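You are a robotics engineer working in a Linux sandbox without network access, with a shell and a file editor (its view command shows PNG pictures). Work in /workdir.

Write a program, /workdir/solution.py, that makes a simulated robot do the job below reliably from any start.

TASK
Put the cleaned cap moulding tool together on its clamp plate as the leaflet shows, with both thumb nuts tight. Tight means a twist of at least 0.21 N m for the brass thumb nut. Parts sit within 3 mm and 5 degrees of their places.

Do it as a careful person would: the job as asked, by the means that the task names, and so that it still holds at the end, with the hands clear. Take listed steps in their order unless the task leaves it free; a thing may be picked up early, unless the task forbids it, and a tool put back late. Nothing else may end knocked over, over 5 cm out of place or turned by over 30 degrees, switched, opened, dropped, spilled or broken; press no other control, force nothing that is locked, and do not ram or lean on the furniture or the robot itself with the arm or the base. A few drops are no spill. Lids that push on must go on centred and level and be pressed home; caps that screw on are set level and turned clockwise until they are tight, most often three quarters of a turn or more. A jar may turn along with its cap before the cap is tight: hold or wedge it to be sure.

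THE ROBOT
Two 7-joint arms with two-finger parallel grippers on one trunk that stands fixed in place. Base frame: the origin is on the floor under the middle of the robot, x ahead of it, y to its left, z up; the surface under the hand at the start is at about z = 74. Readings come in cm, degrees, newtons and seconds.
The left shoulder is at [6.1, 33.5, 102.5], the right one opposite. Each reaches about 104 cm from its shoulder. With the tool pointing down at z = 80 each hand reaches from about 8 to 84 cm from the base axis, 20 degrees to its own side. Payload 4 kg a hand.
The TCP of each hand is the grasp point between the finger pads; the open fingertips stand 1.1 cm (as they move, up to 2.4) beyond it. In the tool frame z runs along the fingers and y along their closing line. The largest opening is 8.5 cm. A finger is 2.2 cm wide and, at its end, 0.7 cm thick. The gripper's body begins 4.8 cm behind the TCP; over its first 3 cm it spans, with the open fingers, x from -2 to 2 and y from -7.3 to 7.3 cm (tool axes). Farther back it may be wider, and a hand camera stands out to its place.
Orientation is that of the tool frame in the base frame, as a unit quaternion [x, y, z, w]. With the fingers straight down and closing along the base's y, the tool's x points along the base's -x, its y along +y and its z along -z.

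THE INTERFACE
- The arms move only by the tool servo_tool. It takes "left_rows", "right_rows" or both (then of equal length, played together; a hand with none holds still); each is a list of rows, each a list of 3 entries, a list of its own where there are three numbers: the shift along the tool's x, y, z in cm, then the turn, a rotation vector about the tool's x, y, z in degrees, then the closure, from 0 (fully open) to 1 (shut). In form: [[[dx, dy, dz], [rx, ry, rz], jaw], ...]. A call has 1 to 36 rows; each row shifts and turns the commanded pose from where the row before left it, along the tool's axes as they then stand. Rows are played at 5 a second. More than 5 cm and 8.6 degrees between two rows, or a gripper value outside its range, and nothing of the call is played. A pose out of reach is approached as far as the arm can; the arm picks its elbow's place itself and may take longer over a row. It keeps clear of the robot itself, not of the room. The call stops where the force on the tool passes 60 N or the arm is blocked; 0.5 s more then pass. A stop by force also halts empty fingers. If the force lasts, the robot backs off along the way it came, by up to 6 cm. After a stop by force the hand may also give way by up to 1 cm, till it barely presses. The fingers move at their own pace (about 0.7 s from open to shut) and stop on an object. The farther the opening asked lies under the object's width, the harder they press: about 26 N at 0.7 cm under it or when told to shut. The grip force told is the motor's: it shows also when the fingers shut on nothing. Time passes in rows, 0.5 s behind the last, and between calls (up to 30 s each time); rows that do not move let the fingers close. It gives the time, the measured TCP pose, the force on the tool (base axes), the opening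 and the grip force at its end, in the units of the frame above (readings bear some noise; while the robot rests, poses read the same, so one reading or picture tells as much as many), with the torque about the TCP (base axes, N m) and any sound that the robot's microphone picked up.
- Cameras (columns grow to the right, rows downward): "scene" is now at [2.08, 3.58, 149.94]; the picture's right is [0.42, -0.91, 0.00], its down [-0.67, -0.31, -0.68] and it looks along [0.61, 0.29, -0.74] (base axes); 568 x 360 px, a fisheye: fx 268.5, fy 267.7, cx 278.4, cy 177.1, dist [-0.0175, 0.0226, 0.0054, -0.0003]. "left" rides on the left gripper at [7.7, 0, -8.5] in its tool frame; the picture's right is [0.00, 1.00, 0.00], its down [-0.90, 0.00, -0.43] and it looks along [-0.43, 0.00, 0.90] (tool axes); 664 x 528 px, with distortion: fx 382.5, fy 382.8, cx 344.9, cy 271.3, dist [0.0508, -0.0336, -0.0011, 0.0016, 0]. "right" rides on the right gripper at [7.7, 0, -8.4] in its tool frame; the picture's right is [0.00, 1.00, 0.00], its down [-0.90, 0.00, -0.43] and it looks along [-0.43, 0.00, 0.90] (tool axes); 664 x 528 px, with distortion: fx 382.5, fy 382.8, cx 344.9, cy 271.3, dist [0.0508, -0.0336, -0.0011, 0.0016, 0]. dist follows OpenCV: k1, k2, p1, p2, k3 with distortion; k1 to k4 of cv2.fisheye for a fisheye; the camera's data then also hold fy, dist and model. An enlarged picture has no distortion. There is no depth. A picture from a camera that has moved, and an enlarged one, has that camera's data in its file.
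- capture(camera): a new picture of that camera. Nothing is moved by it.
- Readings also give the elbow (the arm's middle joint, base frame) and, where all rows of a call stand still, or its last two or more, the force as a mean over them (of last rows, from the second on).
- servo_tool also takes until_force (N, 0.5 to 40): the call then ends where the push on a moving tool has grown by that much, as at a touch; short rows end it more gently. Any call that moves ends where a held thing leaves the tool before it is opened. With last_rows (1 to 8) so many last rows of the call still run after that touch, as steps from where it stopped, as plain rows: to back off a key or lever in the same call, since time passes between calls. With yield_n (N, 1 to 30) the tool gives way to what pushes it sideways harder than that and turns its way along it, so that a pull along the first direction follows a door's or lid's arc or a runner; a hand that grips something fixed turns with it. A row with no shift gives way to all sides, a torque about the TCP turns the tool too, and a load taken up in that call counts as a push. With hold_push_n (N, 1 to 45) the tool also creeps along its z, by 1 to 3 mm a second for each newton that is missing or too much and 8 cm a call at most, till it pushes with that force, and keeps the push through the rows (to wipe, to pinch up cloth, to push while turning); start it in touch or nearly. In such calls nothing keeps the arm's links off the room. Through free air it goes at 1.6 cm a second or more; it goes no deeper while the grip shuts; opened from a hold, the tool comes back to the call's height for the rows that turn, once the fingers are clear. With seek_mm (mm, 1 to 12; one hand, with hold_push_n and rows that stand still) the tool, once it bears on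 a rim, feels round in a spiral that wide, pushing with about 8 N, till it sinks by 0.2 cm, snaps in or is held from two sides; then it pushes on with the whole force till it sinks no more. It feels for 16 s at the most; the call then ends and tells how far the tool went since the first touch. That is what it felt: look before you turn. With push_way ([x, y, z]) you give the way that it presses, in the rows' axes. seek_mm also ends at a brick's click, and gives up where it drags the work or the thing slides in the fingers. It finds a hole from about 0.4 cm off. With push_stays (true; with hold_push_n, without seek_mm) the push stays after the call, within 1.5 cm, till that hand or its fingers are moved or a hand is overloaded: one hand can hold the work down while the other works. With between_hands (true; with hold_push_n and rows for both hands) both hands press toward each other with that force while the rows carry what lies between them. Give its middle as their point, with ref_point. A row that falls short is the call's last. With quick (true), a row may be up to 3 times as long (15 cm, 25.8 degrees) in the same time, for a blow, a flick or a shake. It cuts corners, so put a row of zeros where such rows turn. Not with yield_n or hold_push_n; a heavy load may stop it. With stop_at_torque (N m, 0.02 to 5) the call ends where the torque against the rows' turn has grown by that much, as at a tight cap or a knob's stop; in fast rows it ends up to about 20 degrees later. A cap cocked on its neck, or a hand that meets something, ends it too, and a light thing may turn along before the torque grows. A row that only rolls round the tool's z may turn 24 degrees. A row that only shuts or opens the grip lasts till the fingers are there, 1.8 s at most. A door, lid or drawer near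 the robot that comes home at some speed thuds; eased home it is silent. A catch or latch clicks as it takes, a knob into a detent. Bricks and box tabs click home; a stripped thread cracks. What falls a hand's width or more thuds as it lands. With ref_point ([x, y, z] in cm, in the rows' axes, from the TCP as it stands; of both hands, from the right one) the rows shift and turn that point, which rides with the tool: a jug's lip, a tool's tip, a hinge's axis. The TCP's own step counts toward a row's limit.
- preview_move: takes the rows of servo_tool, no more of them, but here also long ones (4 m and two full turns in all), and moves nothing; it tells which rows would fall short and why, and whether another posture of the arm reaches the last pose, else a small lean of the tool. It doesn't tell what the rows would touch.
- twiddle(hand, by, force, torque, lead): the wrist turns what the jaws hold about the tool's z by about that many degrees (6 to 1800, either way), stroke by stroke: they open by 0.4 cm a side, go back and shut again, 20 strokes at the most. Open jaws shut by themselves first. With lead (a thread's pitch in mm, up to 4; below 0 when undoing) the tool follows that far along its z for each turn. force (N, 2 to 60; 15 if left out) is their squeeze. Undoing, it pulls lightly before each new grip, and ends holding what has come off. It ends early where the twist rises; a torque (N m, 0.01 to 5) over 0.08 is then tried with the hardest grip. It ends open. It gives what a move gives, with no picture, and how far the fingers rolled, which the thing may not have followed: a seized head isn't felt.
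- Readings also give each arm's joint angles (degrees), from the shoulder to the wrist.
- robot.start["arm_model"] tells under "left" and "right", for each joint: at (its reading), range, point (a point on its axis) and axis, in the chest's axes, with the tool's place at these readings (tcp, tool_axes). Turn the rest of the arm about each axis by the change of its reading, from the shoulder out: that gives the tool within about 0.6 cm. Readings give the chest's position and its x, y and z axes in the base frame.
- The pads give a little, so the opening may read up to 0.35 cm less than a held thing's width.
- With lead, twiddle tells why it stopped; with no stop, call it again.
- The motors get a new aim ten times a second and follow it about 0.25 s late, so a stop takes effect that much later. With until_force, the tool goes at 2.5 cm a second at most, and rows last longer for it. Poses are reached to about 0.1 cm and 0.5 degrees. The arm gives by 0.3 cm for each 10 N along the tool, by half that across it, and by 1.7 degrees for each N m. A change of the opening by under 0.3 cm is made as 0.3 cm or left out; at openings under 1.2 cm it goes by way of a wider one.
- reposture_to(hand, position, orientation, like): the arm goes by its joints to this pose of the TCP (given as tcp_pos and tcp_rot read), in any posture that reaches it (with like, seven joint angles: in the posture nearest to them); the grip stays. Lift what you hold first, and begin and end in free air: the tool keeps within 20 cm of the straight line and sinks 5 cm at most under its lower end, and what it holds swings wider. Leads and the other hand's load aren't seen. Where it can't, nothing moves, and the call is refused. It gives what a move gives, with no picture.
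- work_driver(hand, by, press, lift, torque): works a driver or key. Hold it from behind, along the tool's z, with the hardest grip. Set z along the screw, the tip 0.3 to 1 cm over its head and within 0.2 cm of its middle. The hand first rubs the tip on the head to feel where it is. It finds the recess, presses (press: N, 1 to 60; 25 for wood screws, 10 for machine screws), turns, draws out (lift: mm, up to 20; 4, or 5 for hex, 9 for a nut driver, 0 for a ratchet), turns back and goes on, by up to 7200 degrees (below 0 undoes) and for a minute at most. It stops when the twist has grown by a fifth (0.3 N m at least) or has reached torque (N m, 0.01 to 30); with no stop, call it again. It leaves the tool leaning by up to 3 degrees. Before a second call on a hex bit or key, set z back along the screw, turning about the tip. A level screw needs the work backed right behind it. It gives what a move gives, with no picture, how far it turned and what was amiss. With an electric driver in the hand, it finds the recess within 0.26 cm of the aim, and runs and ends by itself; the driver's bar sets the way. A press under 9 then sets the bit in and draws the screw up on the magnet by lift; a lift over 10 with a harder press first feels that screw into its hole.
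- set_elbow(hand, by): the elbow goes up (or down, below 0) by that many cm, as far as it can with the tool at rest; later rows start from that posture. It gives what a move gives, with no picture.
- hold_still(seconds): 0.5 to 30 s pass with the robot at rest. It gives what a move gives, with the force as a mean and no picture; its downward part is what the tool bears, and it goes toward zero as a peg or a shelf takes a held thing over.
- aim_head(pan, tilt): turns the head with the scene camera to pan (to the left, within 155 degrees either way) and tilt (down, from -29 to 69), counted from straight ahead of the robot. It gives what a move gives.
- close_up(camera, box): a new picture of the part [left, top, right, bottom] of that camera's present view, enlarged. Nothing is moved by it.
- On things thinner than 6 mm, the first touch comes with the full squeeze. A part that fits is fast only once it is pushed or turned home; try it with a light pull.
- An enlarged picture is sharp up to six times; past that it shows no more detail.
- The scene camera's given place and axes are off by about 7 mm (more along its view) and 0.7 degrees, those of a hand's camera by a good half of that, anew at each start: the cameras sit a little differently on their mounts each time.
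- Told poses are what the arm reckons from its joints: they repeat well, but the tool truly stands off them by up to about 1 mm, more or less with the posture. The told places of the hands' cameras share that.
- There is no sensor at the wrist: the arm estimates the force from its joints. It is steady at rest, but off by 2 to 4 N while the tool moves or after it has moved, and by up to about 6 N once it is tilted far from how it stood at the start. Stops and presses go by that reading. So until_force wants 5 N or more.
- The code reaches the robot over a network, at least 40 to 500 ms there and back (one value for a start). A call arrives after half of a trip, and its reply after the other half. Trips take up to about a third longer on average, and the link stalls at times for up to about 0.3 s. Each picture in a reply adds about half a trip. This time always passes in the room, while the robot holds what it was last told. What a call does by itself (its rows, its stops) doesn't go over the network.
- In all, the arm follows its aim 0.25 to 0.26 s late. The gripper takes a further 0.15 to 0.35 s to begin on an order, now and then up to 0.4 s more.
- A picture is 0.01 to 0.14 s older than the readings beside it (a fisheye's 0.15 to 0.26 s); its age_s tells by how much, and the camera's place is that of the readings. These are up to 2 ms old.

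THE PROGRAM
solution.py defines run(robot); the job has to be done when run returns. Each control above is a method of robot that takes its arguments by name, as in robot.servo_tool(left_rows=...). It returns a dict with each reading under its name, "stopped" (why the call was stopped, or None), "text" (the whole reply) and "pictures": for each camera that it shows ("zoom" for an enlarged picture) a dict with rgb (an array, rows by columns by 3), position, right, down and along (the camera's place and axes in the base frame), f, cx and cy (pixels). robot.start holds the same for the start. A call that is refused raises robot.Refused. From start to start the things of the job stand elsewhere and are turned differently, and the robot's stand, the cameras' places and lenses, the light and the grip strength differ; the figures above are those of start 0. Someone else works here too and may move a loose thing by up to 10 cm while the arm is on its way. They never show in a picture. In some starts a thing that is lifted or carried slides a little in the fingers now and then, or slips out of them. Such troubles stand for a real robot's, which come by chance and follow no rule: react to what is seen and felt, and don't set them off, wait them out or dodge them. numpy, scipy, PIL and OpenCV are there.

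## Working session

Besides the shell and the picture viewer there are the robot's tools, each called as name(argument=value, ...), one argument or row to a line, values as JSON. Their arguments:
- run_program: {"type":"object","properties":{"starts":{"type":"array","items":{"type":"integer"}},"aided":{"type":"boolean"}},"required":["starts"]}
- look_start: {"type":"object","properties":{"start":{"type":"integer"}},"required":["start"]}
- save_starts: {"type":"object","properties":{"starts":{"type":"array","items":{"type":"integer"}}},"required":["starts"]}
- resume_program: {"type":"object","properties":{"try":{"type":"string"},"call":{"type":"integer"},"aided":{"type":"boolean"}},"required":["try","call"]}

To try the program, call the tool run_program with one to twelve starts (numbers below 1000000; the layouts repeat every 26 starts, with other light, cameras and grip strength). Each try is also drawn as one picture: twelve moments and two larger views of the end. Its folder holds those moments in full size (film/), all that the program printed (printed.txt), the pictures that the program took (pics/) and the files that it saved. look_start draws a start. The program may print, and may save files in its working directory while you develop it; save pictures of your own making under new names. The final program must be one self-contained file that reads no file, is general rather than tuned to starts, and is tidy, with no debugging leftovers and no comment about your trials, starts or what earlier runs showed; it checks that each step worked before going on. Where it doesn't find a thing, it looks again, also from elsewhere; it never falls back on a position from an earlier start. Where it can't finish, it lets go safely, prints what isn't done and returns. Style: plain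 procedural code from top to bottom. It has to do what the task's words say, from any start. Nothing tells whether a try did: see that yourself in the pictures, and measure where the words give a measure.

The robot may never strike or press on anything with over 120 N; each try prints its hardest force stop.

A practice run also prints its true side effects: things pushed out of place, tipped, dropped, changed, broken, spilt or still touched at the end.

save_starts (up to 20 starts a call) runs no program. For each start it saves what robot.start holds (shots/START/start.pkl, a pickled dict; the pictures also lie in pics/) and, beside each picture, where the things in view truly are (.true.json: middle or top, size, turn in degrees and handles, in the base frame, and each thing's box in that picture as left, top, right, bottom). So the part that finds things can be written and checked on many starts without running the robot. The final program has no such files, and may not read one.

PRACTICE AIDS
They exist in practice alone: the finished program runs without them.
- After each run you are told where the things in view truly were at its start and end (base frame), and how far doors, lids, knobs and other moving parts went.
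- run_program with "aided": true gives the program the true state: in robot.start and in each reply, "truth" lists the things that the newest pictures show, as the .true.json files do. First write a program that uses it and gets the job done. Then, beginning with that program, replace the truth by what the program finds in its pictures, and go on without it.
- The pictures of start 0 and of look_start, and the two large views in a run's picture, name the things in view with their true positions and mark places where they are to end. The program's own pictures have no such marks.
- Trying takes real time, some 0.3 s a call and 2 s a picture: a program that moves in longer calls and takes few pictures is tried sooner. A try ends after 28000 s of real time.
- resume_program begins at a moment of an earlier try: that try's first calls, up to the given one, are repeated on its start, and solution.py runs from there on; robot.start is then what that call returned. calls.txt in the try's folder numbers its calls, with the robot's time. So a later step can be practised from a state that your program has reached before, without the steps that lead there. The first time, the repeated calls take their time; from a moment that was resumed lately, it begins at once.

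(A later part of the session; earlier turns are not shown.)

run_program(
  starts=[14,16,17,18],
)

```text
start 14: the program ran to its end; ended at 1310 s after 422 calls; force stops 0; side effects: none; picture: runs/023_start14/film.png
truly, at the start (base frame, cm): ejector plate middle [53.7, 28.5, 76.5], turned -90.0 degrees; retainer plate middle [52.2, 3.0, 76.4], turned -90.0 degrees; core plate middle [63.2, 28.5, 76.8], turned -90.0 degrees; cavity plate middle [73.0, 28.5, 77.0], turned -90.0 degrees; riser block middle [53.1, 14.8, 77.2], turned 38.0 degrees; ejector pin middle [74.0, -19.9, 78.4], turned -90.0 degrees; return spring middle [76.2, 0.4, 76.3], turned 112.0 degrees; core insert middle [67.2, -14.5, 76.2], turned -90.0 degrees; stripper ring middle [65.5, -19.9, 75.6], turned -139.0 degrees; cavity insert middle [60.4, -19.9, 76.2], turned -90.0 degrees; riser block middle [53.7, -11.5, 77.2], turned 157.0 degrees; ejector pin middle [74.0, -30.7, 78.4], turned -90.0 degrees; return spring middle [63.1, -27.2, 76.3], turned 52.0 degrees; core insert middle [50.8, -26.2, 76.2], turned -32.0 degrees; stripper ring middle [79.0, -37.2, 74.4], turned -89.0 degrees; cavity insert middle [81.6, -21.7, 75.0], turned -20.0 degrees
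truly, at the end (base frame, cm): ejector plate middle [64.3, 3.1, 77.1], turned -90.0 degrees; retainer plate middle [64.3, 3.1, 78.0], turned -90.0 degrees; core plate middle [64.3, 3.1, 81.4], turned -90.0 degrees; cavity plate middle [64.3, 3.1, 83.2], turned -90.0 degrees; riser block middle [64.2, 12.0, 78.6], turned 90.0 degrees; ejector pin middle [64.3, -0.5, 80.3], turned -61.0 degrees; core insert middle [64.2, 6.7, 82.5], turned -134.0 degrees; stripper ring middle [64.3, 6.7, 82.6], turned -124.0 degrees; cavity insert middle [64.3, 6.7, 84.2], turned -136.0 degrees; riser block middle [64.2, -5.9, 78.6], turned -90.0 degrees; ejector pin middle [64.3, 6.7, 80.3], turned -109.0 degrees; core insert middle [64.3, -0.5, 82.5], turned -33.0 degrees; stripper ring middle [64.3, -0.5, 82.6], turned 1.0 degrees; cavity insert middle [64.3, -0.5, 84.2], turned 11.0 degrees; sprue bush middle [64.2, 3.1, 84.0], turned -63.0 degrees; locating ring middle [64.3, 3.1, 84.7], turned 137.0 degrees
Trying again: the ejector pin slipped out of the fingers.
A thumb nut is down and takes a twist of 0.36 N m.
A thumb nut is down and takes a twist of 0.37 N m.
The tool is assembled and both thumb nuts are tight.

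start 16: the program ran to its end; ended at 1508 s after 510 calls; force stops 0; side effects: none; picture: runs/023_start16/film.png
truly, at the start (base frame, cm): ejector plate middle [53.7, 28.5, 76.5], turned -90.0 degrees; retainer plate middle [52.2, 3.0, 76.4], turned -90.0 degrees; core plate middle [63.2, 28.5, 76.8], turned -90.0 degrees; cavity plate middle [73.0, 28.5, 77.0], turned -90.0 degrees; riser block middle [50.8, 15.6, 77.2], turned -44.0 degrees; ejector pin middle [74.0, -19.9, 78.4], turned -90.0 degrees; return spring middle [76.3, 11.2, 76.3], turned -24.0 degrees; core insert middle [70.8, -7.0, 76.2], turned 74.0 degrees; stripper ring middle [67.2, -25.3, 75.6], turned -90.0 degrees; cavity insert middle [60.4, -19.9, 76.2], turned -90.0 degrees; riser block middle [54.6, -11.4, 77.2], turned 142.0 degrees; ejector pin middle [74.0, -30.7, 78.4], turned -90.0 degrees; return spring middle [71.4, -24.5, 76.3], turned 37.0 degrees; core insert middle [67.2, -19.9, 76.2], turned -90.0 degrees; stripper ring middle [65.7, -33.3, 75.6], turned 168.0 degrees; cavity insert middle [58.8, -31.6, 76.2], turned 151.0 degrees
truly, at the end (base frame, cm): ejector plate middle [64.3, 3.0, 77.1], turned -90.0 degrees; retainer plate middle [64.2, 3.0, 78.0], turned -90.0 degrees; core plate middle [64.3, 3.0, 81.4], turned -90.0 degrees; cavity plate middle [64.3, 3.0, 83.2], turned -90.0 degrees; riser block middle [64.3, 12.0, 78.6], turned -90.0 degrees; ejector pin middle [64.3, 6.6, 80.3], turned -91.0 degrees; core insert middle [64.3, 6.7, 82.5], turned 89.0 degrees; stripper ring middle [64.3, 6.7, 82.6], turned -120.0 degrees; cavity insert middle [64.3, 6.6, 84.2], turned -134.0 degrees; riser block middle [64.2, -6.0, 78.6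], turned 90.0 degrees; ejector pin middle [64.2, -0.5, 80.3], turned -60.0 degrees; core insert middle [64.3, -0.5, 82.5], turned -91.0 degrees; stripper ring middle [64.3, -0.5, 82.6], turned 167.0 degrees; cavity insert middle [64.2, -0.6, 84.2], turned 147.0 degrees; sprue bush middle [64.3, 3.0, 84.0], turned 178.0 degrees; locating ring middle [64.3, 3.1, 84.7], turned 73.0 degrees
Trying again: the thumb nut did not come tight.
A thumb nut is down and takes a twist of 0.34 N m.
A thumb nut is down and takes a twist of 0.32 N m.
The tool is assembled and both thumb nuts are tight.

start 17: the program ran to its end; ended at 2329 s after 772 calls; force stops 0; side effects: none; picture: runs/023_start17/film.png
truly, at the start (base frame, cm): ejector plate middle [53.7, 28.5, 76.5], turned -90.0 degrees; retainer plate middle [52.2, 3.0, 76.4], turned -90.0 degrees; core plate middle [63.2, 28.5, 76.8], turned -90.0 degrees; cavity plate middle [73.0, 28.5, 77.0], turned -90.0 degrees; riser block middle [52.2, 15.8, 77.2], turned -90.0 degrees; ejector pin middle [74.0, -19.9, 78.4], turned -90.0 degrees; return spring middle [60.4, -11.1, 76.3], turned -9.0 degrees; core insert middle [75.0, -7.0, 76.2], turned 73.0 degrees; stripper ring middle [70.1, -25.3, 75.6], turned 2.0 degrees; cavity insert middle [58.9, -23.8, 76.2], turned -120.0 degrees; riser block middle [52.0, -13.2, 77.2], turned -40.0 degrees; ejector pin middle [74.0, -30.7, 78.4], turned -90.0 degrees; return spring middle [74.0, -25.3, 76.3], turned -90.0 degrees; core insert middle [68.7, -18.3, 76.2], turned -170.0 degrees; stripper ring middle [82.2, -42.4, 74.4], turned 131.0 degrees; cavity insert middle [83.5, -26.1, 75.0], turned 40.0 degrees
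truly, at the end (base frame, cm): ejector plate middle [64.2, 3.0, 77.1], turned -91.0 degrees; retainer plate middle [64.2, 3.0, 78.0], turned -91.0 degrees; core plate middle [64.2, 3.0, 81.4], turned -91.0 degrees; cavity plate middle [64.2, 3.0, 83.2], turned -91.0 degrees; riser block middle [64.4, 12.0, 78.6], turned -91.0 degrees; ejector pin middle [64.3, 6.6, 80.3], turned -87.0 degrees; core insert middle [64.2, 6.6, 82.5], turned 88.0 degrees; stripper ring middle [64.2, 6.6, 82.6], turned -29.0 degrees; cavity insert middle [64.1, -0.6, 84.2], turned -123.0 degrees; riser block middle [64.1, -6.0, 78.6], turned -91.0 degrees; ejector pin middle [64.1, -0.6, 80.3], turned -61.0 degrees; core insert middle [64.1, -0.6, 82.5], turned -170.0 degrees; stripper ring middle [64.1, -0.6, 82.6], turned -155.0 degrees; cavity insert middle [64.2, 6.6, 84.2], turned 157.0 degrees; sprue bush middle [64.2, 3.0, 84.0], turned 70.0 degrees; locating ring middle [64.2, 3.1, 84.7], turned 92.0 degrees
Trying again: the cavity insert has slid too far in the fingers.
Trying again: the thumb nut did not come tight.
A thumb nut is down and takes a twist of 0.31 N m.
Trying again: the thumb nut did not come tight.
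Trying again: the thumb nut did not come tight.
A thumb nut is down and takes a twist of 0.29 N m.
The tool is assembled and both thumb nuts are tight.

start 18: the program ran to its end; ended at 3281 s after 857 calls; force stops 0; side effects: none; picture: runs/023_start18/film.png
truly, at the start (base frame, cm): ejector plate middle [53.7, 28.5, 76.5], turned -90.0 degrees; retainer plate middle [52.2, 3.0, 76.4], turned -90.0 degrees; core plate middle [63.2, 28.5, 76.8], turned -90.0 degrees; cavity plate middle [73.0, 28.5, 77.0], turned -90.0 degrees; riser block middle [50.6, 15.0, 77.2], turned 16.0 degrees; ejector pin middle [74.0, -19.9, 78.4], turned -90.0 degrees; return spring middle [74.3, 11.1, 76.3], turned 66.0 degrees; core insert middle [71.1, 3.8, 76.2], turned -13.0 degrees; stripper ring middle [63.7, -25.6, 75.6], turned 176.0 degrees; cavity insert middle [50.7, -25.7, 76.2], turned 172.0 degrees; riser block middle [52.2, -9.8, 77.2], turned -90.0 degrees; ejector pin middle [74.0, -30.7, 78.4], turned -90.0 degrees; return spring middle [57.7, -27.3, 76.3], turned -174.0 degrees; core insert middle [53.7, -15.1, 76.2], turned -19.0 degrees; stripper ring middle [56.5, -31.2, 75.6], turned -168.0 degrees; cavity insert middle [79.8, -23.5, 75.0], turned 162.0 degrees
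truly, at the end (base frame, cm): ejector plate middle [64.2, 3.0, 77.1], turned -92.0 degrees; retainer plate middle [64.2, 3.1, 78.0], turned -91.0 degrees; core plate middle [64.3, 3.1, 81.4], turned -92.0 degrees; cavity plate middle [64.3, 3.0, 83.2], turned -92.0 degrees; riser block middle [64.5, 12.0, 78.6], turned -92.0 degrees; ejector pin middle [64.3, 6.7, 80.3], turned -92.0 degrees; core insert middle [64.4, 6.6, 82.5], turned -104.0 degrees; stripper ring middle [64.4, 6.7, 82.6], turned 143.0 degrees; cavity insert middle [64.2, -0.6, 84.2], turned 169.0 degrees; riser block middle [64.0, -5.9, 78.6], turned -92.0 degrees; ejector pin middle [64.2, -0.5, 80.3], turned -79.0 degrees; core insert middle [64.2, -0.5, 82.5], turned -20.0 degrees; stripper ring middle [64.2, -0.5, 82.6], turned -169.0 degrees; cavity insert middle [64.3, 6.6, 84.2], turned -170.0 degrees; locating ring middle [64.3, 3.1, 84.7], turned 40.0 degrees; brass thumb nut middle [64.5, 12.0, 84.9], turned -139.0 degrees
Trying again: the ejector pin slipped out of the fingers.
Trying again: the thumb nut did not come tight.
A thumb nut is down and takes a twist of 0.32 N m.
Trying again: the thumb nut did not come tight.
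Trying again: the thumb nut did not come tight.
Trying again: the thumb nut did not come tight.
Trying again: the fingers met something beside the thumb nut.
Trying again: the fingers met something beside the thumb nut.
Trying again: the fingers met something beside the thumb nut.
Trying again: the fingers met something beside the thumb nut.
Trying again: the fingers met something beside the thumb nut.
Trying again: the fingers met something beside the thumb nut.
Trying again: the fingers met something beside the thumb nut.
Trying again: the fingers met something beside the thumb nut.
Trying again: the fingers met something beside the thumb nut.
Trying again: the fingers met something beside the thumb nut.
Trying again: the fingers met something beside the thumb nut.
Stopped: the thumb nut could not be fitted. Not fitted: thumb nut.
```

```bash
cd /workdir; ls runs | tail -4; cat dev/slips.py dev/lg.sh
```

```text
023_start14
023_start16
023_start17
023_start18
import sys,re,glob
for pat in sys.argv[1:]:
  for d in sorted(glob.glob('/workdir/runs/%s*'%pat)):
    out=[];n=0;cur=None
    for l in open(d+'/log.txt'):
        m=re.search(r'PICK (\w+) (\w+).* k([\d.]+) t(-?\d+)',l)
        if m: n+=1;cur='%d:%s%s(k%s)'%(n,m[1][:3],m[2][:2],m[3])
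        m=re.search(r'hold moved \[(.*?)\] \[(.*?)\]',l)
        if m:
            v=[float(x) for x in m[1].split()];r=[float(x) for x in m[2].split()]
            if max(map(abs,v))>0.17 or max(map(abs,r))>2.5: out.append(cur+' slide %.1f,%.1f r%.0f'%(v[0],v[2],r[1]))
        m=re.search(r'row (\d+).*left the tool',l)
        if m: out.append(cur+' OUT row '+m[1])
        if 'PRINT Trying' in l and 'slipped' not in l: out.append(cur+' '+l.split('again:')[1].strip() if cur else l)
        if 'seek_mm' in l: out.append(cur+' seek')
    print(d.split('/')[-1],n,'picks:','; '.join(out))
#!/bin/bash
# lg.sh RUN [grep pattern]
cat /workdir/runs/$1*/log.txt | grep -v "^  File\|^    [a-z~^]" | sed 's/  */ /g; s/the force on the tool changed by as much as was asked; the[ a-z]*/TOUCH/; s/stopped in //; s/measure_//; s/d(tool) //' | grep -E "${2:-.}" | cut -c1-${3:-260}
```

```bash
cd /workdir; for s in 14 16; do echo "== $s"; awk '/== part 19/{f=1} f' runs/023_start$s/log.txt | sed 's/  */ /g' | grep -E "twiddle|still|PRINT|SEAT|== part|PICK" | awk '/still/{printf "%s/%s ", $(NF-1), $NF; next} {print ""; printf "%s", substr($0,1,330)}' | head -60; done
```

```text
== 14

 328 745.5 == part 19 thumb nut -9.0 cpu 121
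 328 745.5 PICK thumb nut [ 72.6 -37.65 74.63] lean 0 right cost 0.1 k1.5 t0 [-105. -0.] -> [ 64.3 -6. 87.4 -89.8 -0. -0. ]
 340 838.1 twiddle {'hand': 'right', 'by': 1800, 'force': 20, 'lead': 1.25, 'torque': 0.4} STOP | F [0.0, -0.2, -0.7] M [0.14, 0.04, 0.07] z [64.1, -6.0, 87.1] gap 4.12 | fingers rolled: 950.0 / strokes: 6
 342 899.6 twiddle {'hand': 'right', 'by': 1800, 'force': 20, 'lead': 1.25, 'torque': 0.4} STOP | F [1.4, -0.3, 2.0] M [-0.01, 0.3, 0.07] z [64.2, -6.04, 87.29] gap 4.12 | fingers rolled: 730.0 / strokes: 5
 344 956.7 twiddle {'hand': 'right', 'by': 1800, 'force': 20, 'lead': 1.25, 'torque': 0.4} STOP the twist at the wrist rose to the torque asked for | F [0.3, 0.9, -0.2] M [-0.21, 0.07, -0.04] z [64.21, -6.03, 87.29] gap 4.12 | fingers rolled: 515.0 / strokes: 5 / stopped: the twist at the wrist rose to the torque asked for0.11/0.28 0.11/0.31 0.11/0.21 0.1/0.2 0.1/0.01 0.1/0.01 0.1/0.02 0.1/0.01 
 358 976.0 SEAT thumb nut 0.08189098135558481
 360 994.2 twiddle {'hand': 'right', 'by': 1800, 'force': 20, 'lead': 1.25, 'torque': 0.4} STOP the twist at the wrist rose to the torque asked for | F [0.9, 1.1, 0.7] M [-0.27, 0.18, -0.01] z [64.2, -5.98, 87.37] gap 4.12 | fingers rolled: 1.0 / strokes: 2 / stopped: the twist at the wrist rose to the torque asked for0.1/0.37 0.09/0.34 0.09/0.23 0.1/0.21 0.09/-0.07 0.1/-0.07 0.1/-0.07 0.09/-0.07 
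 374 1013.4 SEAT thumb nut -0.0044028038396106695
 374 1013.4 PRINT A thumb nut is down and takes a twist of 0.36 N m.
 374 1013.4 == part 20 thumb nut 9.0 cpu 129
 374 1013.4 PICK thumb nut [ 53.56 -19.84 75.87] lean 0 left cost 1.7 k1.5 t0 [89.8 0. ] -> [64.2 12.1 87.4 90. 0. 0. ]
 387 1109.9 twiddle {'hand': 'left', 'by': 1800, 'force': 20, 'lead': 1.25, 'torque': 0.4} STOP | F [-0.2, -1.5, 1.0] M [0.16, -0.16, 0.19] z [64.24, 12.07, 86.97] gap 4.4 | fingers rolled: 830.0 / strokes: 6
 389 1171.1 twiddle {'hand': 'left', 'by': 1800, 'force': 20, 'lead': 1.25, 'torque': 0.4} STOP | F [-0.4, -2.0, 1.0] M [0.53, -0.11, 0.07] z [64.3, 12.07, 87.31] gap 4.4 | fingers rolled: 720.0 / strokes: 5
 391 1246.9 twiddle {'hand': 'left', 'by': 1800, 'force': 20, 'lead': 1.25, 'torque': 0.4} STOP the twist at the wrist rose to the torque asked for | F [-0.9, -1.9, 1.3] M [0.32, -0.32, 0.07] z [64.23, 12.07, 87.22] gap 4.44 | fingers rolled: 630.0 / strokes: 7 / stopped: the twist at the wrist rose to the torque asked for0.32/0.04 0.26/0.04 0.23/0.04 0.33/0.04 0.09/0.04 0.09/0.03 0.09/0.04 0.09/0.04 
 405 1266.5 SEAT thumb nut 0.0587231957756984
 407 1285.3 twiddle {'hand': 'left', 'by': 1800, 'force': 20, 'lead': 1.25, 'torque': 0.4} STOP the twist at the wrist rose to the torque asked for | F [-0.1, -0.9, 1.9] M [0.09, -0.04, 0.13] z [64.25, 12.06, 87.37] gap 4.12 | fingers rolled: 1.0 / strokes: 2 / stopped: the twist at the wrist rose to the torque asked for0.66/0.04 0.44/0.04 0.66/0.04 0.49/0.03 0.19/0.04 0.19/0.04 0.19/0.03 0.19/0.04 
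 421 1304.4 SEAT thumb nut 0.06171091798661621
 421 1304.4 PRINT A thumb nut is down and takes a twist of 0.37 N m.
 421 1304.4 PRINT The tool is assembled and both thumb nuts are tight.== 16

 301 626.0 == part 19 thumb nut -9.0 cpu 102
 301 626.0 PICK thumb nut [ 48.09 -30.39 75.88] lean 0 right cost 0.6 k1.5 t0 [-90. 0.] -> [ 64.2 -6. 87.4 -90.1 0. -0. ]
 313 714.3 twiddle {'hand': 'right', 'by': 1800, 'force': 20, 'lead': 1.25, 'torque': 0.4} STOP | F [0.2, -0.9, 0.8] M [-0.09, -0.13, 0.05] z [64.25, -5.98, 86.99] gap 4.35 | fingers rolled: 960.0 / strokes: 6
 315 775.3 twiddle {'hand': 'right', 'by': 1800, 'force': 20, 'lead': 1.25, 'torque': 0.4} STOP | F [2.2, -0.3, 0.9] M [-0.13, 0.03, -0.02] z [64.22, -5.97, 87.24] gap 4.32 | fingers rolled: 720.0 / strokes: 5
 317 831.1 twiddle {'hand': 'right', 'by': 1800, 'force': 20, 'lead': 1.25, 'torque': 0.4} STOP the twist at the wrist rose to the torque asked for | F [2.0, -0.4, 1.0] M [0.07, 0.09, -0.03] z [64.21, -6.01, 87.25] gap 4.12 | fingers rolled: 515.0 / strokes: 5 / stopped: the twist at the wrist rose to the torque asked for-0.02/0.14 -0.02/0.12 -0.03/0.06 -0.03/0.09 -0.03/-0.13 -0.03/-0.13 -0.03/-0.13 -0.03/-0.13 
 331 847.9 SEAT thumb nut 0.11091550698284891
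 333 879.1 twiddle {'hand': 'right', 'by': 1800, 'force': 20, 'lead': 1.25, 'torque': 0.4} STOP the twist at the wrist rose to the torque asked for | F [1.6, 0.2, 2.2] M [-0.05, 0.01, -0.05] z [64.26, -5.99, 87.61] gap 4.23 | fingers rolled: 62.0 / strokes: 3 / stopped: the twist at the wrist rose to the torque asked for-0.11/0.05 -0.1/-0.01 -0.11/0.14 -0.1/0.06 -0.11/-0.12 -0.11/-0.13 -0.1/-0.13 -0.11/-0.13 
 347 895.7 SEAT thumb nut 0.11996008491817634
 349 930.4 twiddle {'hand': 'right', 'by': 1800, 'force': 20, 'lead': 1.25, 'torque': 0.4} STOP the twist at the wrist rose to the torque asked for | F [0.4, 0.5, 2.1] M [-0.22, -0.13, 0.0] z [64.23, -5.96, 87.53] gap 4.23 | fingers rolled: 152.0 / strokes: 4 / stopped: the twist at the wrist rose to the torque asked for-0.08/0.33 -0.08/0.27 -0.08/0.1 -0.07/0.16 -0.07/-0.06 -0.07/-0.06 -0.07/-0.07 -0.07/-0.06 
 363 947.2 SEAT thumb nut 0.058995537636306494
 365 983.9 twiddle {'hand': 'right', 'by': 1800, 'force': 20, 'lead': 1.25, 'torque': 0.4} STOP the twist at the wrist rose to the torque asked for | F [0.8, 0.0, 2.1] M [-0.2, -0.05, 0.01] z [64.21, -5.94, 87.47] gap 4.23 | fingers rolled: 184.0 / strokes: 4 / stopped: the twist at the wrist rose to the torque asked for-0.12/0.1 -0.11/0.04 -0.12/0.03 -0.12/0.05 -0.12/-0.07 -0.12/-0.07 -0.12/-0.07 -0.12/-0.07 
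 379 1001.0 SEAT thumb nut 0.08571983407878747
 381 1021.9 twiddle {'hand': 'right', 'by': 1800, 'force': 20, 'lead': 1.25, 'torque': 0.4} STOP the twist at the wrist rose to the torque asked for | F [0.4, -0.7, 2.1] M [-0.01, -0.08, -0.12] z [64.11, -5.99, 87.41] gap 4.23 | fingers rolled: 48.0 / strokes: 2 / stopped: the twist at the wrist rose to the torque asked for-0.11/0.19 -0.12/0.26 -0.12/0.05 -0.11/0.26 -0.11/-0.04 -0.11/-0.04 -0.11/-0.04 -0.11/-0.04 
 395 1038.7 SEAT thumb nut 0.08299190050207983
 397 1086.7 twiddle {'hand': 'right', 'by': 1800, 'force': 20, 'lead': 1.25, 'torque': 0.4} STOP the twist at the wrist rose to the torque asked for | F [-0.9, -1.2, 2.2] M [0.12, -0.37, -0.01] z [64.35, -6.34, 87.61] gap 6.35 | fingers rolled: 313.0 / strokes: 4 / stopped: the twist at the wrist rose to the torque asked for-0.02/0.24 -0.01/0.18 -0.03/0.07 -0.02/0.04 -0.01/-0.13 -0.01/-0.13 -0.02/-0.13 -0.03/-0.12 
 411 1104.3 SEAT thumb nut 0.1206740797876904
 412 1110.4 PRINT Trying again: the thumb nut did not come tight.
 415 1117.2 SEAT thumb nut 0.0666520421751784
 415 1117.2 PICK thumb nut [64.24 -5.94 85.04] lean 0 right cost 0.0 k1.5 t0 [-90.2 0. ] -> [ 64.2 -5.9 87.4 -90.2 0. -0. ]
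 422 1142.1 twiddle {'hand': 'right', 'by': 1800, 'force': 20, 'lead': 1.25, 'torque': 0.4} STOP the twist at the wrist rose to the torque asked for | F [0.2, -0.4, 2.4] M [-0.05, -0.24, -0.19] z [64.21, -5.92, 86.6] gap 4.32 | fingers rolled: 11.0 / strokes: 2 / stopped: the twist at the wrist rose to the torque asked for-0.05/0.12 -0.05/0.17 -0.05/0.14 -0.05/0.12 -0.05/-0.2 -0.06/-0.21 -0.05/-0.21 -0.05/-0.21 
 436 1159.6 SEAT thumb nut -0.0032604721240545587
 436 1159.6 PRINT A thumb nut is down and takes a twist of 0.34 N m.
 436 1159.6 == part 20 thumb nut 9.0 cpu 127
 436 1159.6 PICK thumb nut [ 60.8 -25.99 75.89] lean 0 right cost 0.1 k1.5 t0 [-90. 0.] -> [ 52.3 -9. 77.6 -90.2 0. -0. ]
 446 1182.6 PICK thumb nut [52.28 -8.97 75.88] lean 0 left cost 0.2 k1.5 t0 [89.8 -0. ] -> [64.3 12. 87.4 89.8 -0. 0. ]
 459 1271.8 twiddle {'hand': 'left', 'by': 1800, 'force': 20, 'lead': 1.25, 'torque': 0.4} STOP | F [-0.5, 0.1, -0.7] M [0.19, -0.09, -0.25] z [64.25, 12.14, 87.09] gap 4.35 | fingers rolled: 830.0 / strokes: 6
 461 1344.9 twiddle {'hand': 'left', 'by': 1800, 'force': 20, 'lead': 1.25, 'torque': 0.4} STOP | F [-0.8, 1.7, -0.1] M [-0.03, -0.09, 0.05] z [64.27, 12.12, 87.16] gap 4.32 | fingers rolled: 900.0 / strokes: 6
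 463 1399.5 twiddle {'hand': 'left', 'by': 1800, 'force': 20, 'lead': 1.25, 'torque': 0.4} STOP the twist at the wrist rose to the torque asked for | F [0.6, -0.3, -1.6] M [0.17, 0.09, -0.13] z [64.28, 12.3, 87.41] gap 4.15 | fingers rolled: 490.0 / strokes: 5 / stopped: the twist at the wrist rose to the torque asked for0.19/0.01 0.1/0.0 0.06/0.0 0.03/0.01 -0.16/0.0 -0.16/0.0 -0.16/0.0 -0.16/0.01 
 477 1416.1 SEAT thumb nut 0.08944962033936577
 479 1436.3 twiddle {'hand': 'left', 'by': 1800, 'force': 20, 'lead': 1.25, 'torque': 0.4} STOP the twist at the wrist rose to the torque asked for | F [0.9, 0.6, -0.3] M [-0.18, 0.19, -0.12] z [64.26, 12.06, 87.45] gap 4.23 | fingers rolled: 48.0 / strokes: 2 / stopped: the twist at the wrist rose to the torque asked for0.2/0.0 0.13/-0.02 0.04/-0.01 0.12/0.0 -0.09/-0.01 -0.09/-0.01 -0.09/-0.01 -0.09/-0.01 
 493 1453.4 SEAT thumb nut 0.08853664208983503
 495 1485.9 twiddle {'hand': 'left', 'by': 1800, 'force': 20, 'lead': 1.25, 'torque': 0.4} STOP the twist at the wrist rose to the torque asked for | F [-0.7, 1.6, 0.2] M [-0.15, 0.05, -0.13] z [64.31, 12.09, 87.56] gap 4.23 | fingers rolled: 102.0 / strokes: 4 / stopped: the twist at the wrist rose to the torque asked for0.14/-0.06 0.11/-0.06 0.11/-0.06 0.06/-0.07 -0.22/-0.06 -0.21/-0.05 -0.21/-0.06 -0.22/-0.04 
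 509 1502.6 SEAT thumb nut 0.10502326602529877
 509 1502.6 PRINT A thumb nut is down and takes a twist of 0.32 N m.
 509 1502.6 PRINT The tool is assembled and both thumb nuts are tight.
```

```bash
cd /workdir; cat src/d_motion.py; grep -n "NUT_" src/a_model.py; ls -la --time-style=full-iso runs/023_start*/job_19.pkl runs/023_start*/job_20.pkl runs/023_start*/log.txt runs/023_start*/job_01.pkl
```

```text
# ------------------------------------------------------------------- moving

DOWN = pose(turn=(0, 180, 0))
SHOULDER, UPPER_ARM, FOREARM, WRIST = np.array([6.07, 33.5, 0]), 42.08, 31.43, 30.95
FULL_GAP = 8.5
HEADROOM = 1.4  # kept between what travels and what stands on the bench


class Trouble(Exception):
    """A step did not go as planned."""


def hand_pose(position, angles):
    """The tool's pose for a yaw, tilt and roll. A positive tilt raises the camera's side."""
    turn = Rotation.from_euler("ZYX", angles, degrees=True)
    return pose(position, turn.as_rotvec(degrees=True)) @ DOWN


def coordinates(hand, tool):
    """Position, yaw, tilt and roll of the tool, the yaw counted within the wrist's range."""
    yaw, tilt, roll = Rotation.from_matrix((tool @ DOWN)[:3, :3]).as_euler("ZYX", degrees=True)
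    x, y, _ = carry(tool, -WRIST * UP) - hand.shoulder
    heading = np.degrees(np.arctan2(y, x))
    return np.r_[tool[:3, 3], heading + hand.side * (hand.side * (yaw - heading) % 360), tilt, roll]


def strain(hand, tools):
    """How near the arm comes to its limits at each of the tool's poses: 0 at ease, 1 at a limit."""
    tools = np.reshape(tools, (-1, 4, 4))
    arm = tools[:, :3, 3] - WRIST * tools[:, :3, 2] - hand.shoulder
    reach = np.linalg.norm(arm, axis=1)
    way = arm / reach[:, None]
    along = np.clip((UPPER_ARM ** 2 - FOREARM ** 2 + reach ** 2) / (2 * reach), 0, UPPER_ARM)[:, None]
    up = (UP - way * way[:, 2:]) / np.hypot(way[:, :1], way[:, 1:2])
    elbow = along * way + np.sqrt(UPPER_ARM ** 2 - along ** 2) * up
    x, y, z = np.einsum("ni,nij->jn", arm - elbow, tools[:, :3, :3])
    bend, roll = np.degrees([np.arctan2(np.hypot(x, y), z), np.abs(np.arctan2(y, x))])
    return np.max([0 * reach, (reach - 67) / 6, (42 - reach) / 10, (roll - 115) / 45,
                   (bend - 95) / 18, (45 - bend) / 27], axis=0)


def read(job, reply):
    """Take over the readings of a reply, and give the reason if its call was stopped."""
    for hand in job.hands:
        turn = Rotation.from_quat(reply[hand.name + "_tcp_rot"]).as_rotvec(degrees=True)
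        hand.tool = pose(reply[hand.name + "_tcp_pos"], turn)
        hand.gap = reply[hand.name + "_finger_gap"]
        hand.force = np.array(reply[hand.name + "_ft_force"])
        hand.elbow = np.array(reply[hand.name + "_elbow"])
        if hand.held:
            hand.held.at = hand.tool @ hand.hold
    return reply["stopped"]


def play(job, hand, poses, **options):
    """Take the tool through these poses; gives the reason if it was stopped on the way.

    Rows count from the commanded pose, so that is tracked as the hand's aim.
    """
    for first in range(0, len(poses), 36):
        stretch = poses[first:first + 36]
        steps = [inverse(a) @ b for a, b in zip([hand.aim] + stretch, stretch)]
        options[hand.name + "_rows"] = [[step[:3, 3].tolist(), turn_of(step).tolist(), hand.jaw]
                                        for step in steps]
        stopped = read(job, job.robot.servo_tool(**options))
        drift = inverse(stretch[-1]) @ hand.tool
        if stopped or np.linalg.norm(drift[:3, 3]) > 0.2 or np.linalg.norm(turn_of(drift)) > 0.7:
            hand.aim = hand.tool
        else:
            gain = 0.3 * (len(stretch) > 2)
            hand.aim = stretch[-1] @ pose(gain * drift[:3, 3], gain * turn_of(drift))
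        if hand.held and (hand.gap < hand.width - 0.6 or "left the tool" in (stopped or "")):
            lost, hand.held = hand.held, None
            job.last_seen[lost.name] = middle(lost)
            raise Trouble(f"the {lost.name} slipped out of the fingers")
        if stopped:
            return stopped
    return None


def between(start, end, step):
    """Coordinates from just after the start to the end, no farther apart than one row may go."""
    way = end - start
    count = int(max(np.linalg.norm(way[:3]) / step, np.abs(way[3:]).sum() / 8) + 1)
    return [start + way * number / count for number in range(1, count + 1)]


def poses_of(path):
    return [hand_pose(point[:3], point[3:]) for point in path]


def glide(job, hand, goal, step, **options):
    """Move the tool straight to the goal, so many cm a row."""
    path = between(coordinates(hand, hand.aim), coordinates(hand, goal), step)
    return play(job, hand, poses_of(path), **options)


def set_gap(job, hand, gap):
    hand.jaw = float(np.clip(1 - gap / FULL_GAP, 0, 1))
    play(job, hand, [hand.aim])


def standing(job):
    """Everything that the hands must keep clear of."""
    table = thing("table", pose((60, 0, job.table - 4)), solid("wood", (120, 240, 4)))
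    return [table, job.mat or table] + job.assembly + job.loose + job.around


def body(item):
    """Points spread over a thing, also across its faces."""
    inner = grid((*item.shape.half, 0), 0.8)
    faces = carry(item.at, np.vstack([inner + UP * 0.05, inner + UP * (item.shape.height - 0.05)]))
    return np.vstack([hull(item), faces[distance(item, faces) < 0]])


def headroom(points, things):
    """How far the points must be raised to pass over the things."""
    lift = 0.0
    while (short := HEADROOM - distances(things, points + UP * lift, HEADROOM).min()) > 0.05:
        lift += max(short, 0.5)
    return lift


def route(job, hand, corners, extra):
    """A path over the bench by way of these corners, clear of all that is known to stand there.

    Away from its ends it also passes over low things that are not known, and by so much extra.
    """
    points, things = hand_points(hand.gap)[::2], standing(job)
    if hand.held:
        points = np.vstack([points, body(thing(hand.held.name, hand.hold))])
    track = [corners[0]]
    for corner in corners[1:]:
        track += between(track[-1], corner, 3.0 if hand.held else 4.0)
    track, needed = np.array(track), []
    for point, tool in zip(track, poses_of(track)):
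        there = carry(tool, points)
        lift = headroom(there, things)
        if min(np.linalg.norm(point[:2] - end[:2]) for end in track[[0, -1]]) > 2.5:
            lift = max(lift, job.table + (4.2 if hand.held else 8.5) - there[:, 2].min()) + extra
        needed.append(point[2] + lift)
    ridge = np.minimum(np.maximum.accumulate(needed), np.maximum.accumulate(needed[::-1])[::-1])
    track[:, 2] = np.maximum(ridge, np.maximum(np.r_[ridge[1:], 0], np.r_[0, ridge[:-1]]))
    path = between(corners[0], track[0], 1.0)
    for point in track[1:]:
        path += between(path[-1], point, 4.8)
    return poses_of(path + between(path[-1], np.r_[track[-1, :2], needed[-1], track[-1, 3:]], 1.5))


def hover(job, hand, goal):
    """Bring the tool to the goal, or to as little above it as keeps everything clear."""
    for extra in (0, 4, 8):
        start, end = coordinates(hand, hand.aim), coordinates(hand, goal)
        nearer = (start + end) / 2
        nearer[:2] = (2 * nearer[:2] + (40, 25 * hand.side)) / 3
        path = route(job, hand, [start, end], extra)
        if strain(hand, path).max() > 1.1:
            path = min(path, route(job, hand, [start, nearer, end], extra),
                       key=lambda path: np.maximum(strain(hand, path) - 1, 0).sum())
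        stopped = play(job, hand, path)
        if not stopped:
            return
    raise Trouble(f"the {hand.name} arm was stopped: {stopped}")


def take_turn(job, hand):
    """Park the other hand at its own side of the bench, so that this one can work."""
    for other in job.hands:
        if other is not hand and not other.parked:
            park(job, other)
    hand.parked = False


def park(job, hand):
    hover(job, hand, hand_pose((45, 45 * hand.side, job.table + 26), (90 * hand.side, 0, 0)))
    hand.parked = True


def look(job, hand, points=None):
    """A view from the hand's camera, enlarged around these points if they fill little of it."""
    size, box = np.array(hand.lens["rgb"].shape[1::-1]), None
    if points is not None:
        local = carry(inverse(hand.tool @ hand.eye @ hand.mount), points)
        pixels = (hand.lens["cx"], hand.lens["cy"]) + hand.lens["f"] * local[:, :2] / local[:, 2:]
        half = size / 2 * max(np.max((np.ptp(pixels, axis=0) + 40) / size), 1 / 5)
        centre = np.clip((pixels.min(0) + pixels.max(0)) / 2, half + 1, size - half - 1)
        if half[0] < 0.36 * size[0]:
            box = np.r_[centre - half, centre + half].astype(int).tolist()
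    if box:
        picture = job.robot.close_up(camera=hand.name, box=box)["pictures"]["zoom"]
    else:
        picture = job.robot.capture(camera=hand.name)["pictures"][hand.name]
    return make_view(picture, hand, hand.tool, hand.gap)


102:NUT_PITCH, NUT_TRAVEL = 1.25, 0.76  # mm a turn; cm from the thread's start down to the plate
103:NUT_TORQUE, NUT_PROOF = 0.4, 0.28  # N m to tighten to and to prove; 0.21 count as tight
-rw-r--r-- 1 agent agent 2125507 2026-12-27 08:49:31.242539962 +0000 runs/023_start14/job_01.pkl
-rw-r--r-- 1 agent agent 2126052 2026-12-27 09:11:28.366480812 +0000 runs/023_start14/job_19.pkl
-rw-r--r-- 1 agent agent 2126082 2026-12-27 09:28:27.708789750 +0000 runs/023_start14/job_20.pkl
-rw-r--r-- 1 agent agent   41598 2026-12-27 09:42:44.106396575 +0000 runs/023_start14/log.txt
-rw-r--r-- 1 agent agent 2125483 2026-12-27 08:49:23.978540289 +0000 runs/023_start16/job_01.pkl
-rw-r--r-- 1 agent agent 2126028 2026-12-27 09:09:22.570740739 +0000 runs/023_start16/job_19.pkl
-rw-r--r-- 1 agent agent 2126058 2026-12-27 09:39:47.542404504 +0000 runs/023_start16/job_20.pkl
-rw-r--r-- 1 agent agent   56723 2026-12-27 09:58:15.022354768 +0000 runs/023_start16/log.txt
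-rw-r--r-- 1 agent agent 2125507 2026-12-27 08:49:19.583460945 +0000 runs/023_start17/job_01.pkl
-rw-r--r-- 1 agent agent 2126052 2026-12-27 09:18:11.873568732 +0000 runs/023_start17/job_19.pkl
-rw-r--r-- 1 agent agent 2126082 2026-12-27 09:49:58.356850027 +0000 runs/023_start17/job_20.pkl
-rw-r--r-- 1 agent agent   99339 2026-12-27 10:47:17.078222644 +0000 runs/023_start17/log.txt
-rw-r--r-- 1 agent agent 2125503 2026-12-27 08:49:25.019717945 +0000 runs/023_start18/job_01.pkl
-rw-r--r-- 1 agent agent 2126028 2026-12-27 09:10:44.078482801 +0000 runs/023_start18/job_19.pkl
-rw-r--r-- 1 agent agent 2126058 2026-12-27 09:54:36.080490204 +0000 runs/023_start18/job_20.pkl
-rw-r--r-- 1 agent agent  114569 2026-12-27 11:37:12.386088128 +0000 runs/023_start18/log.txt
```

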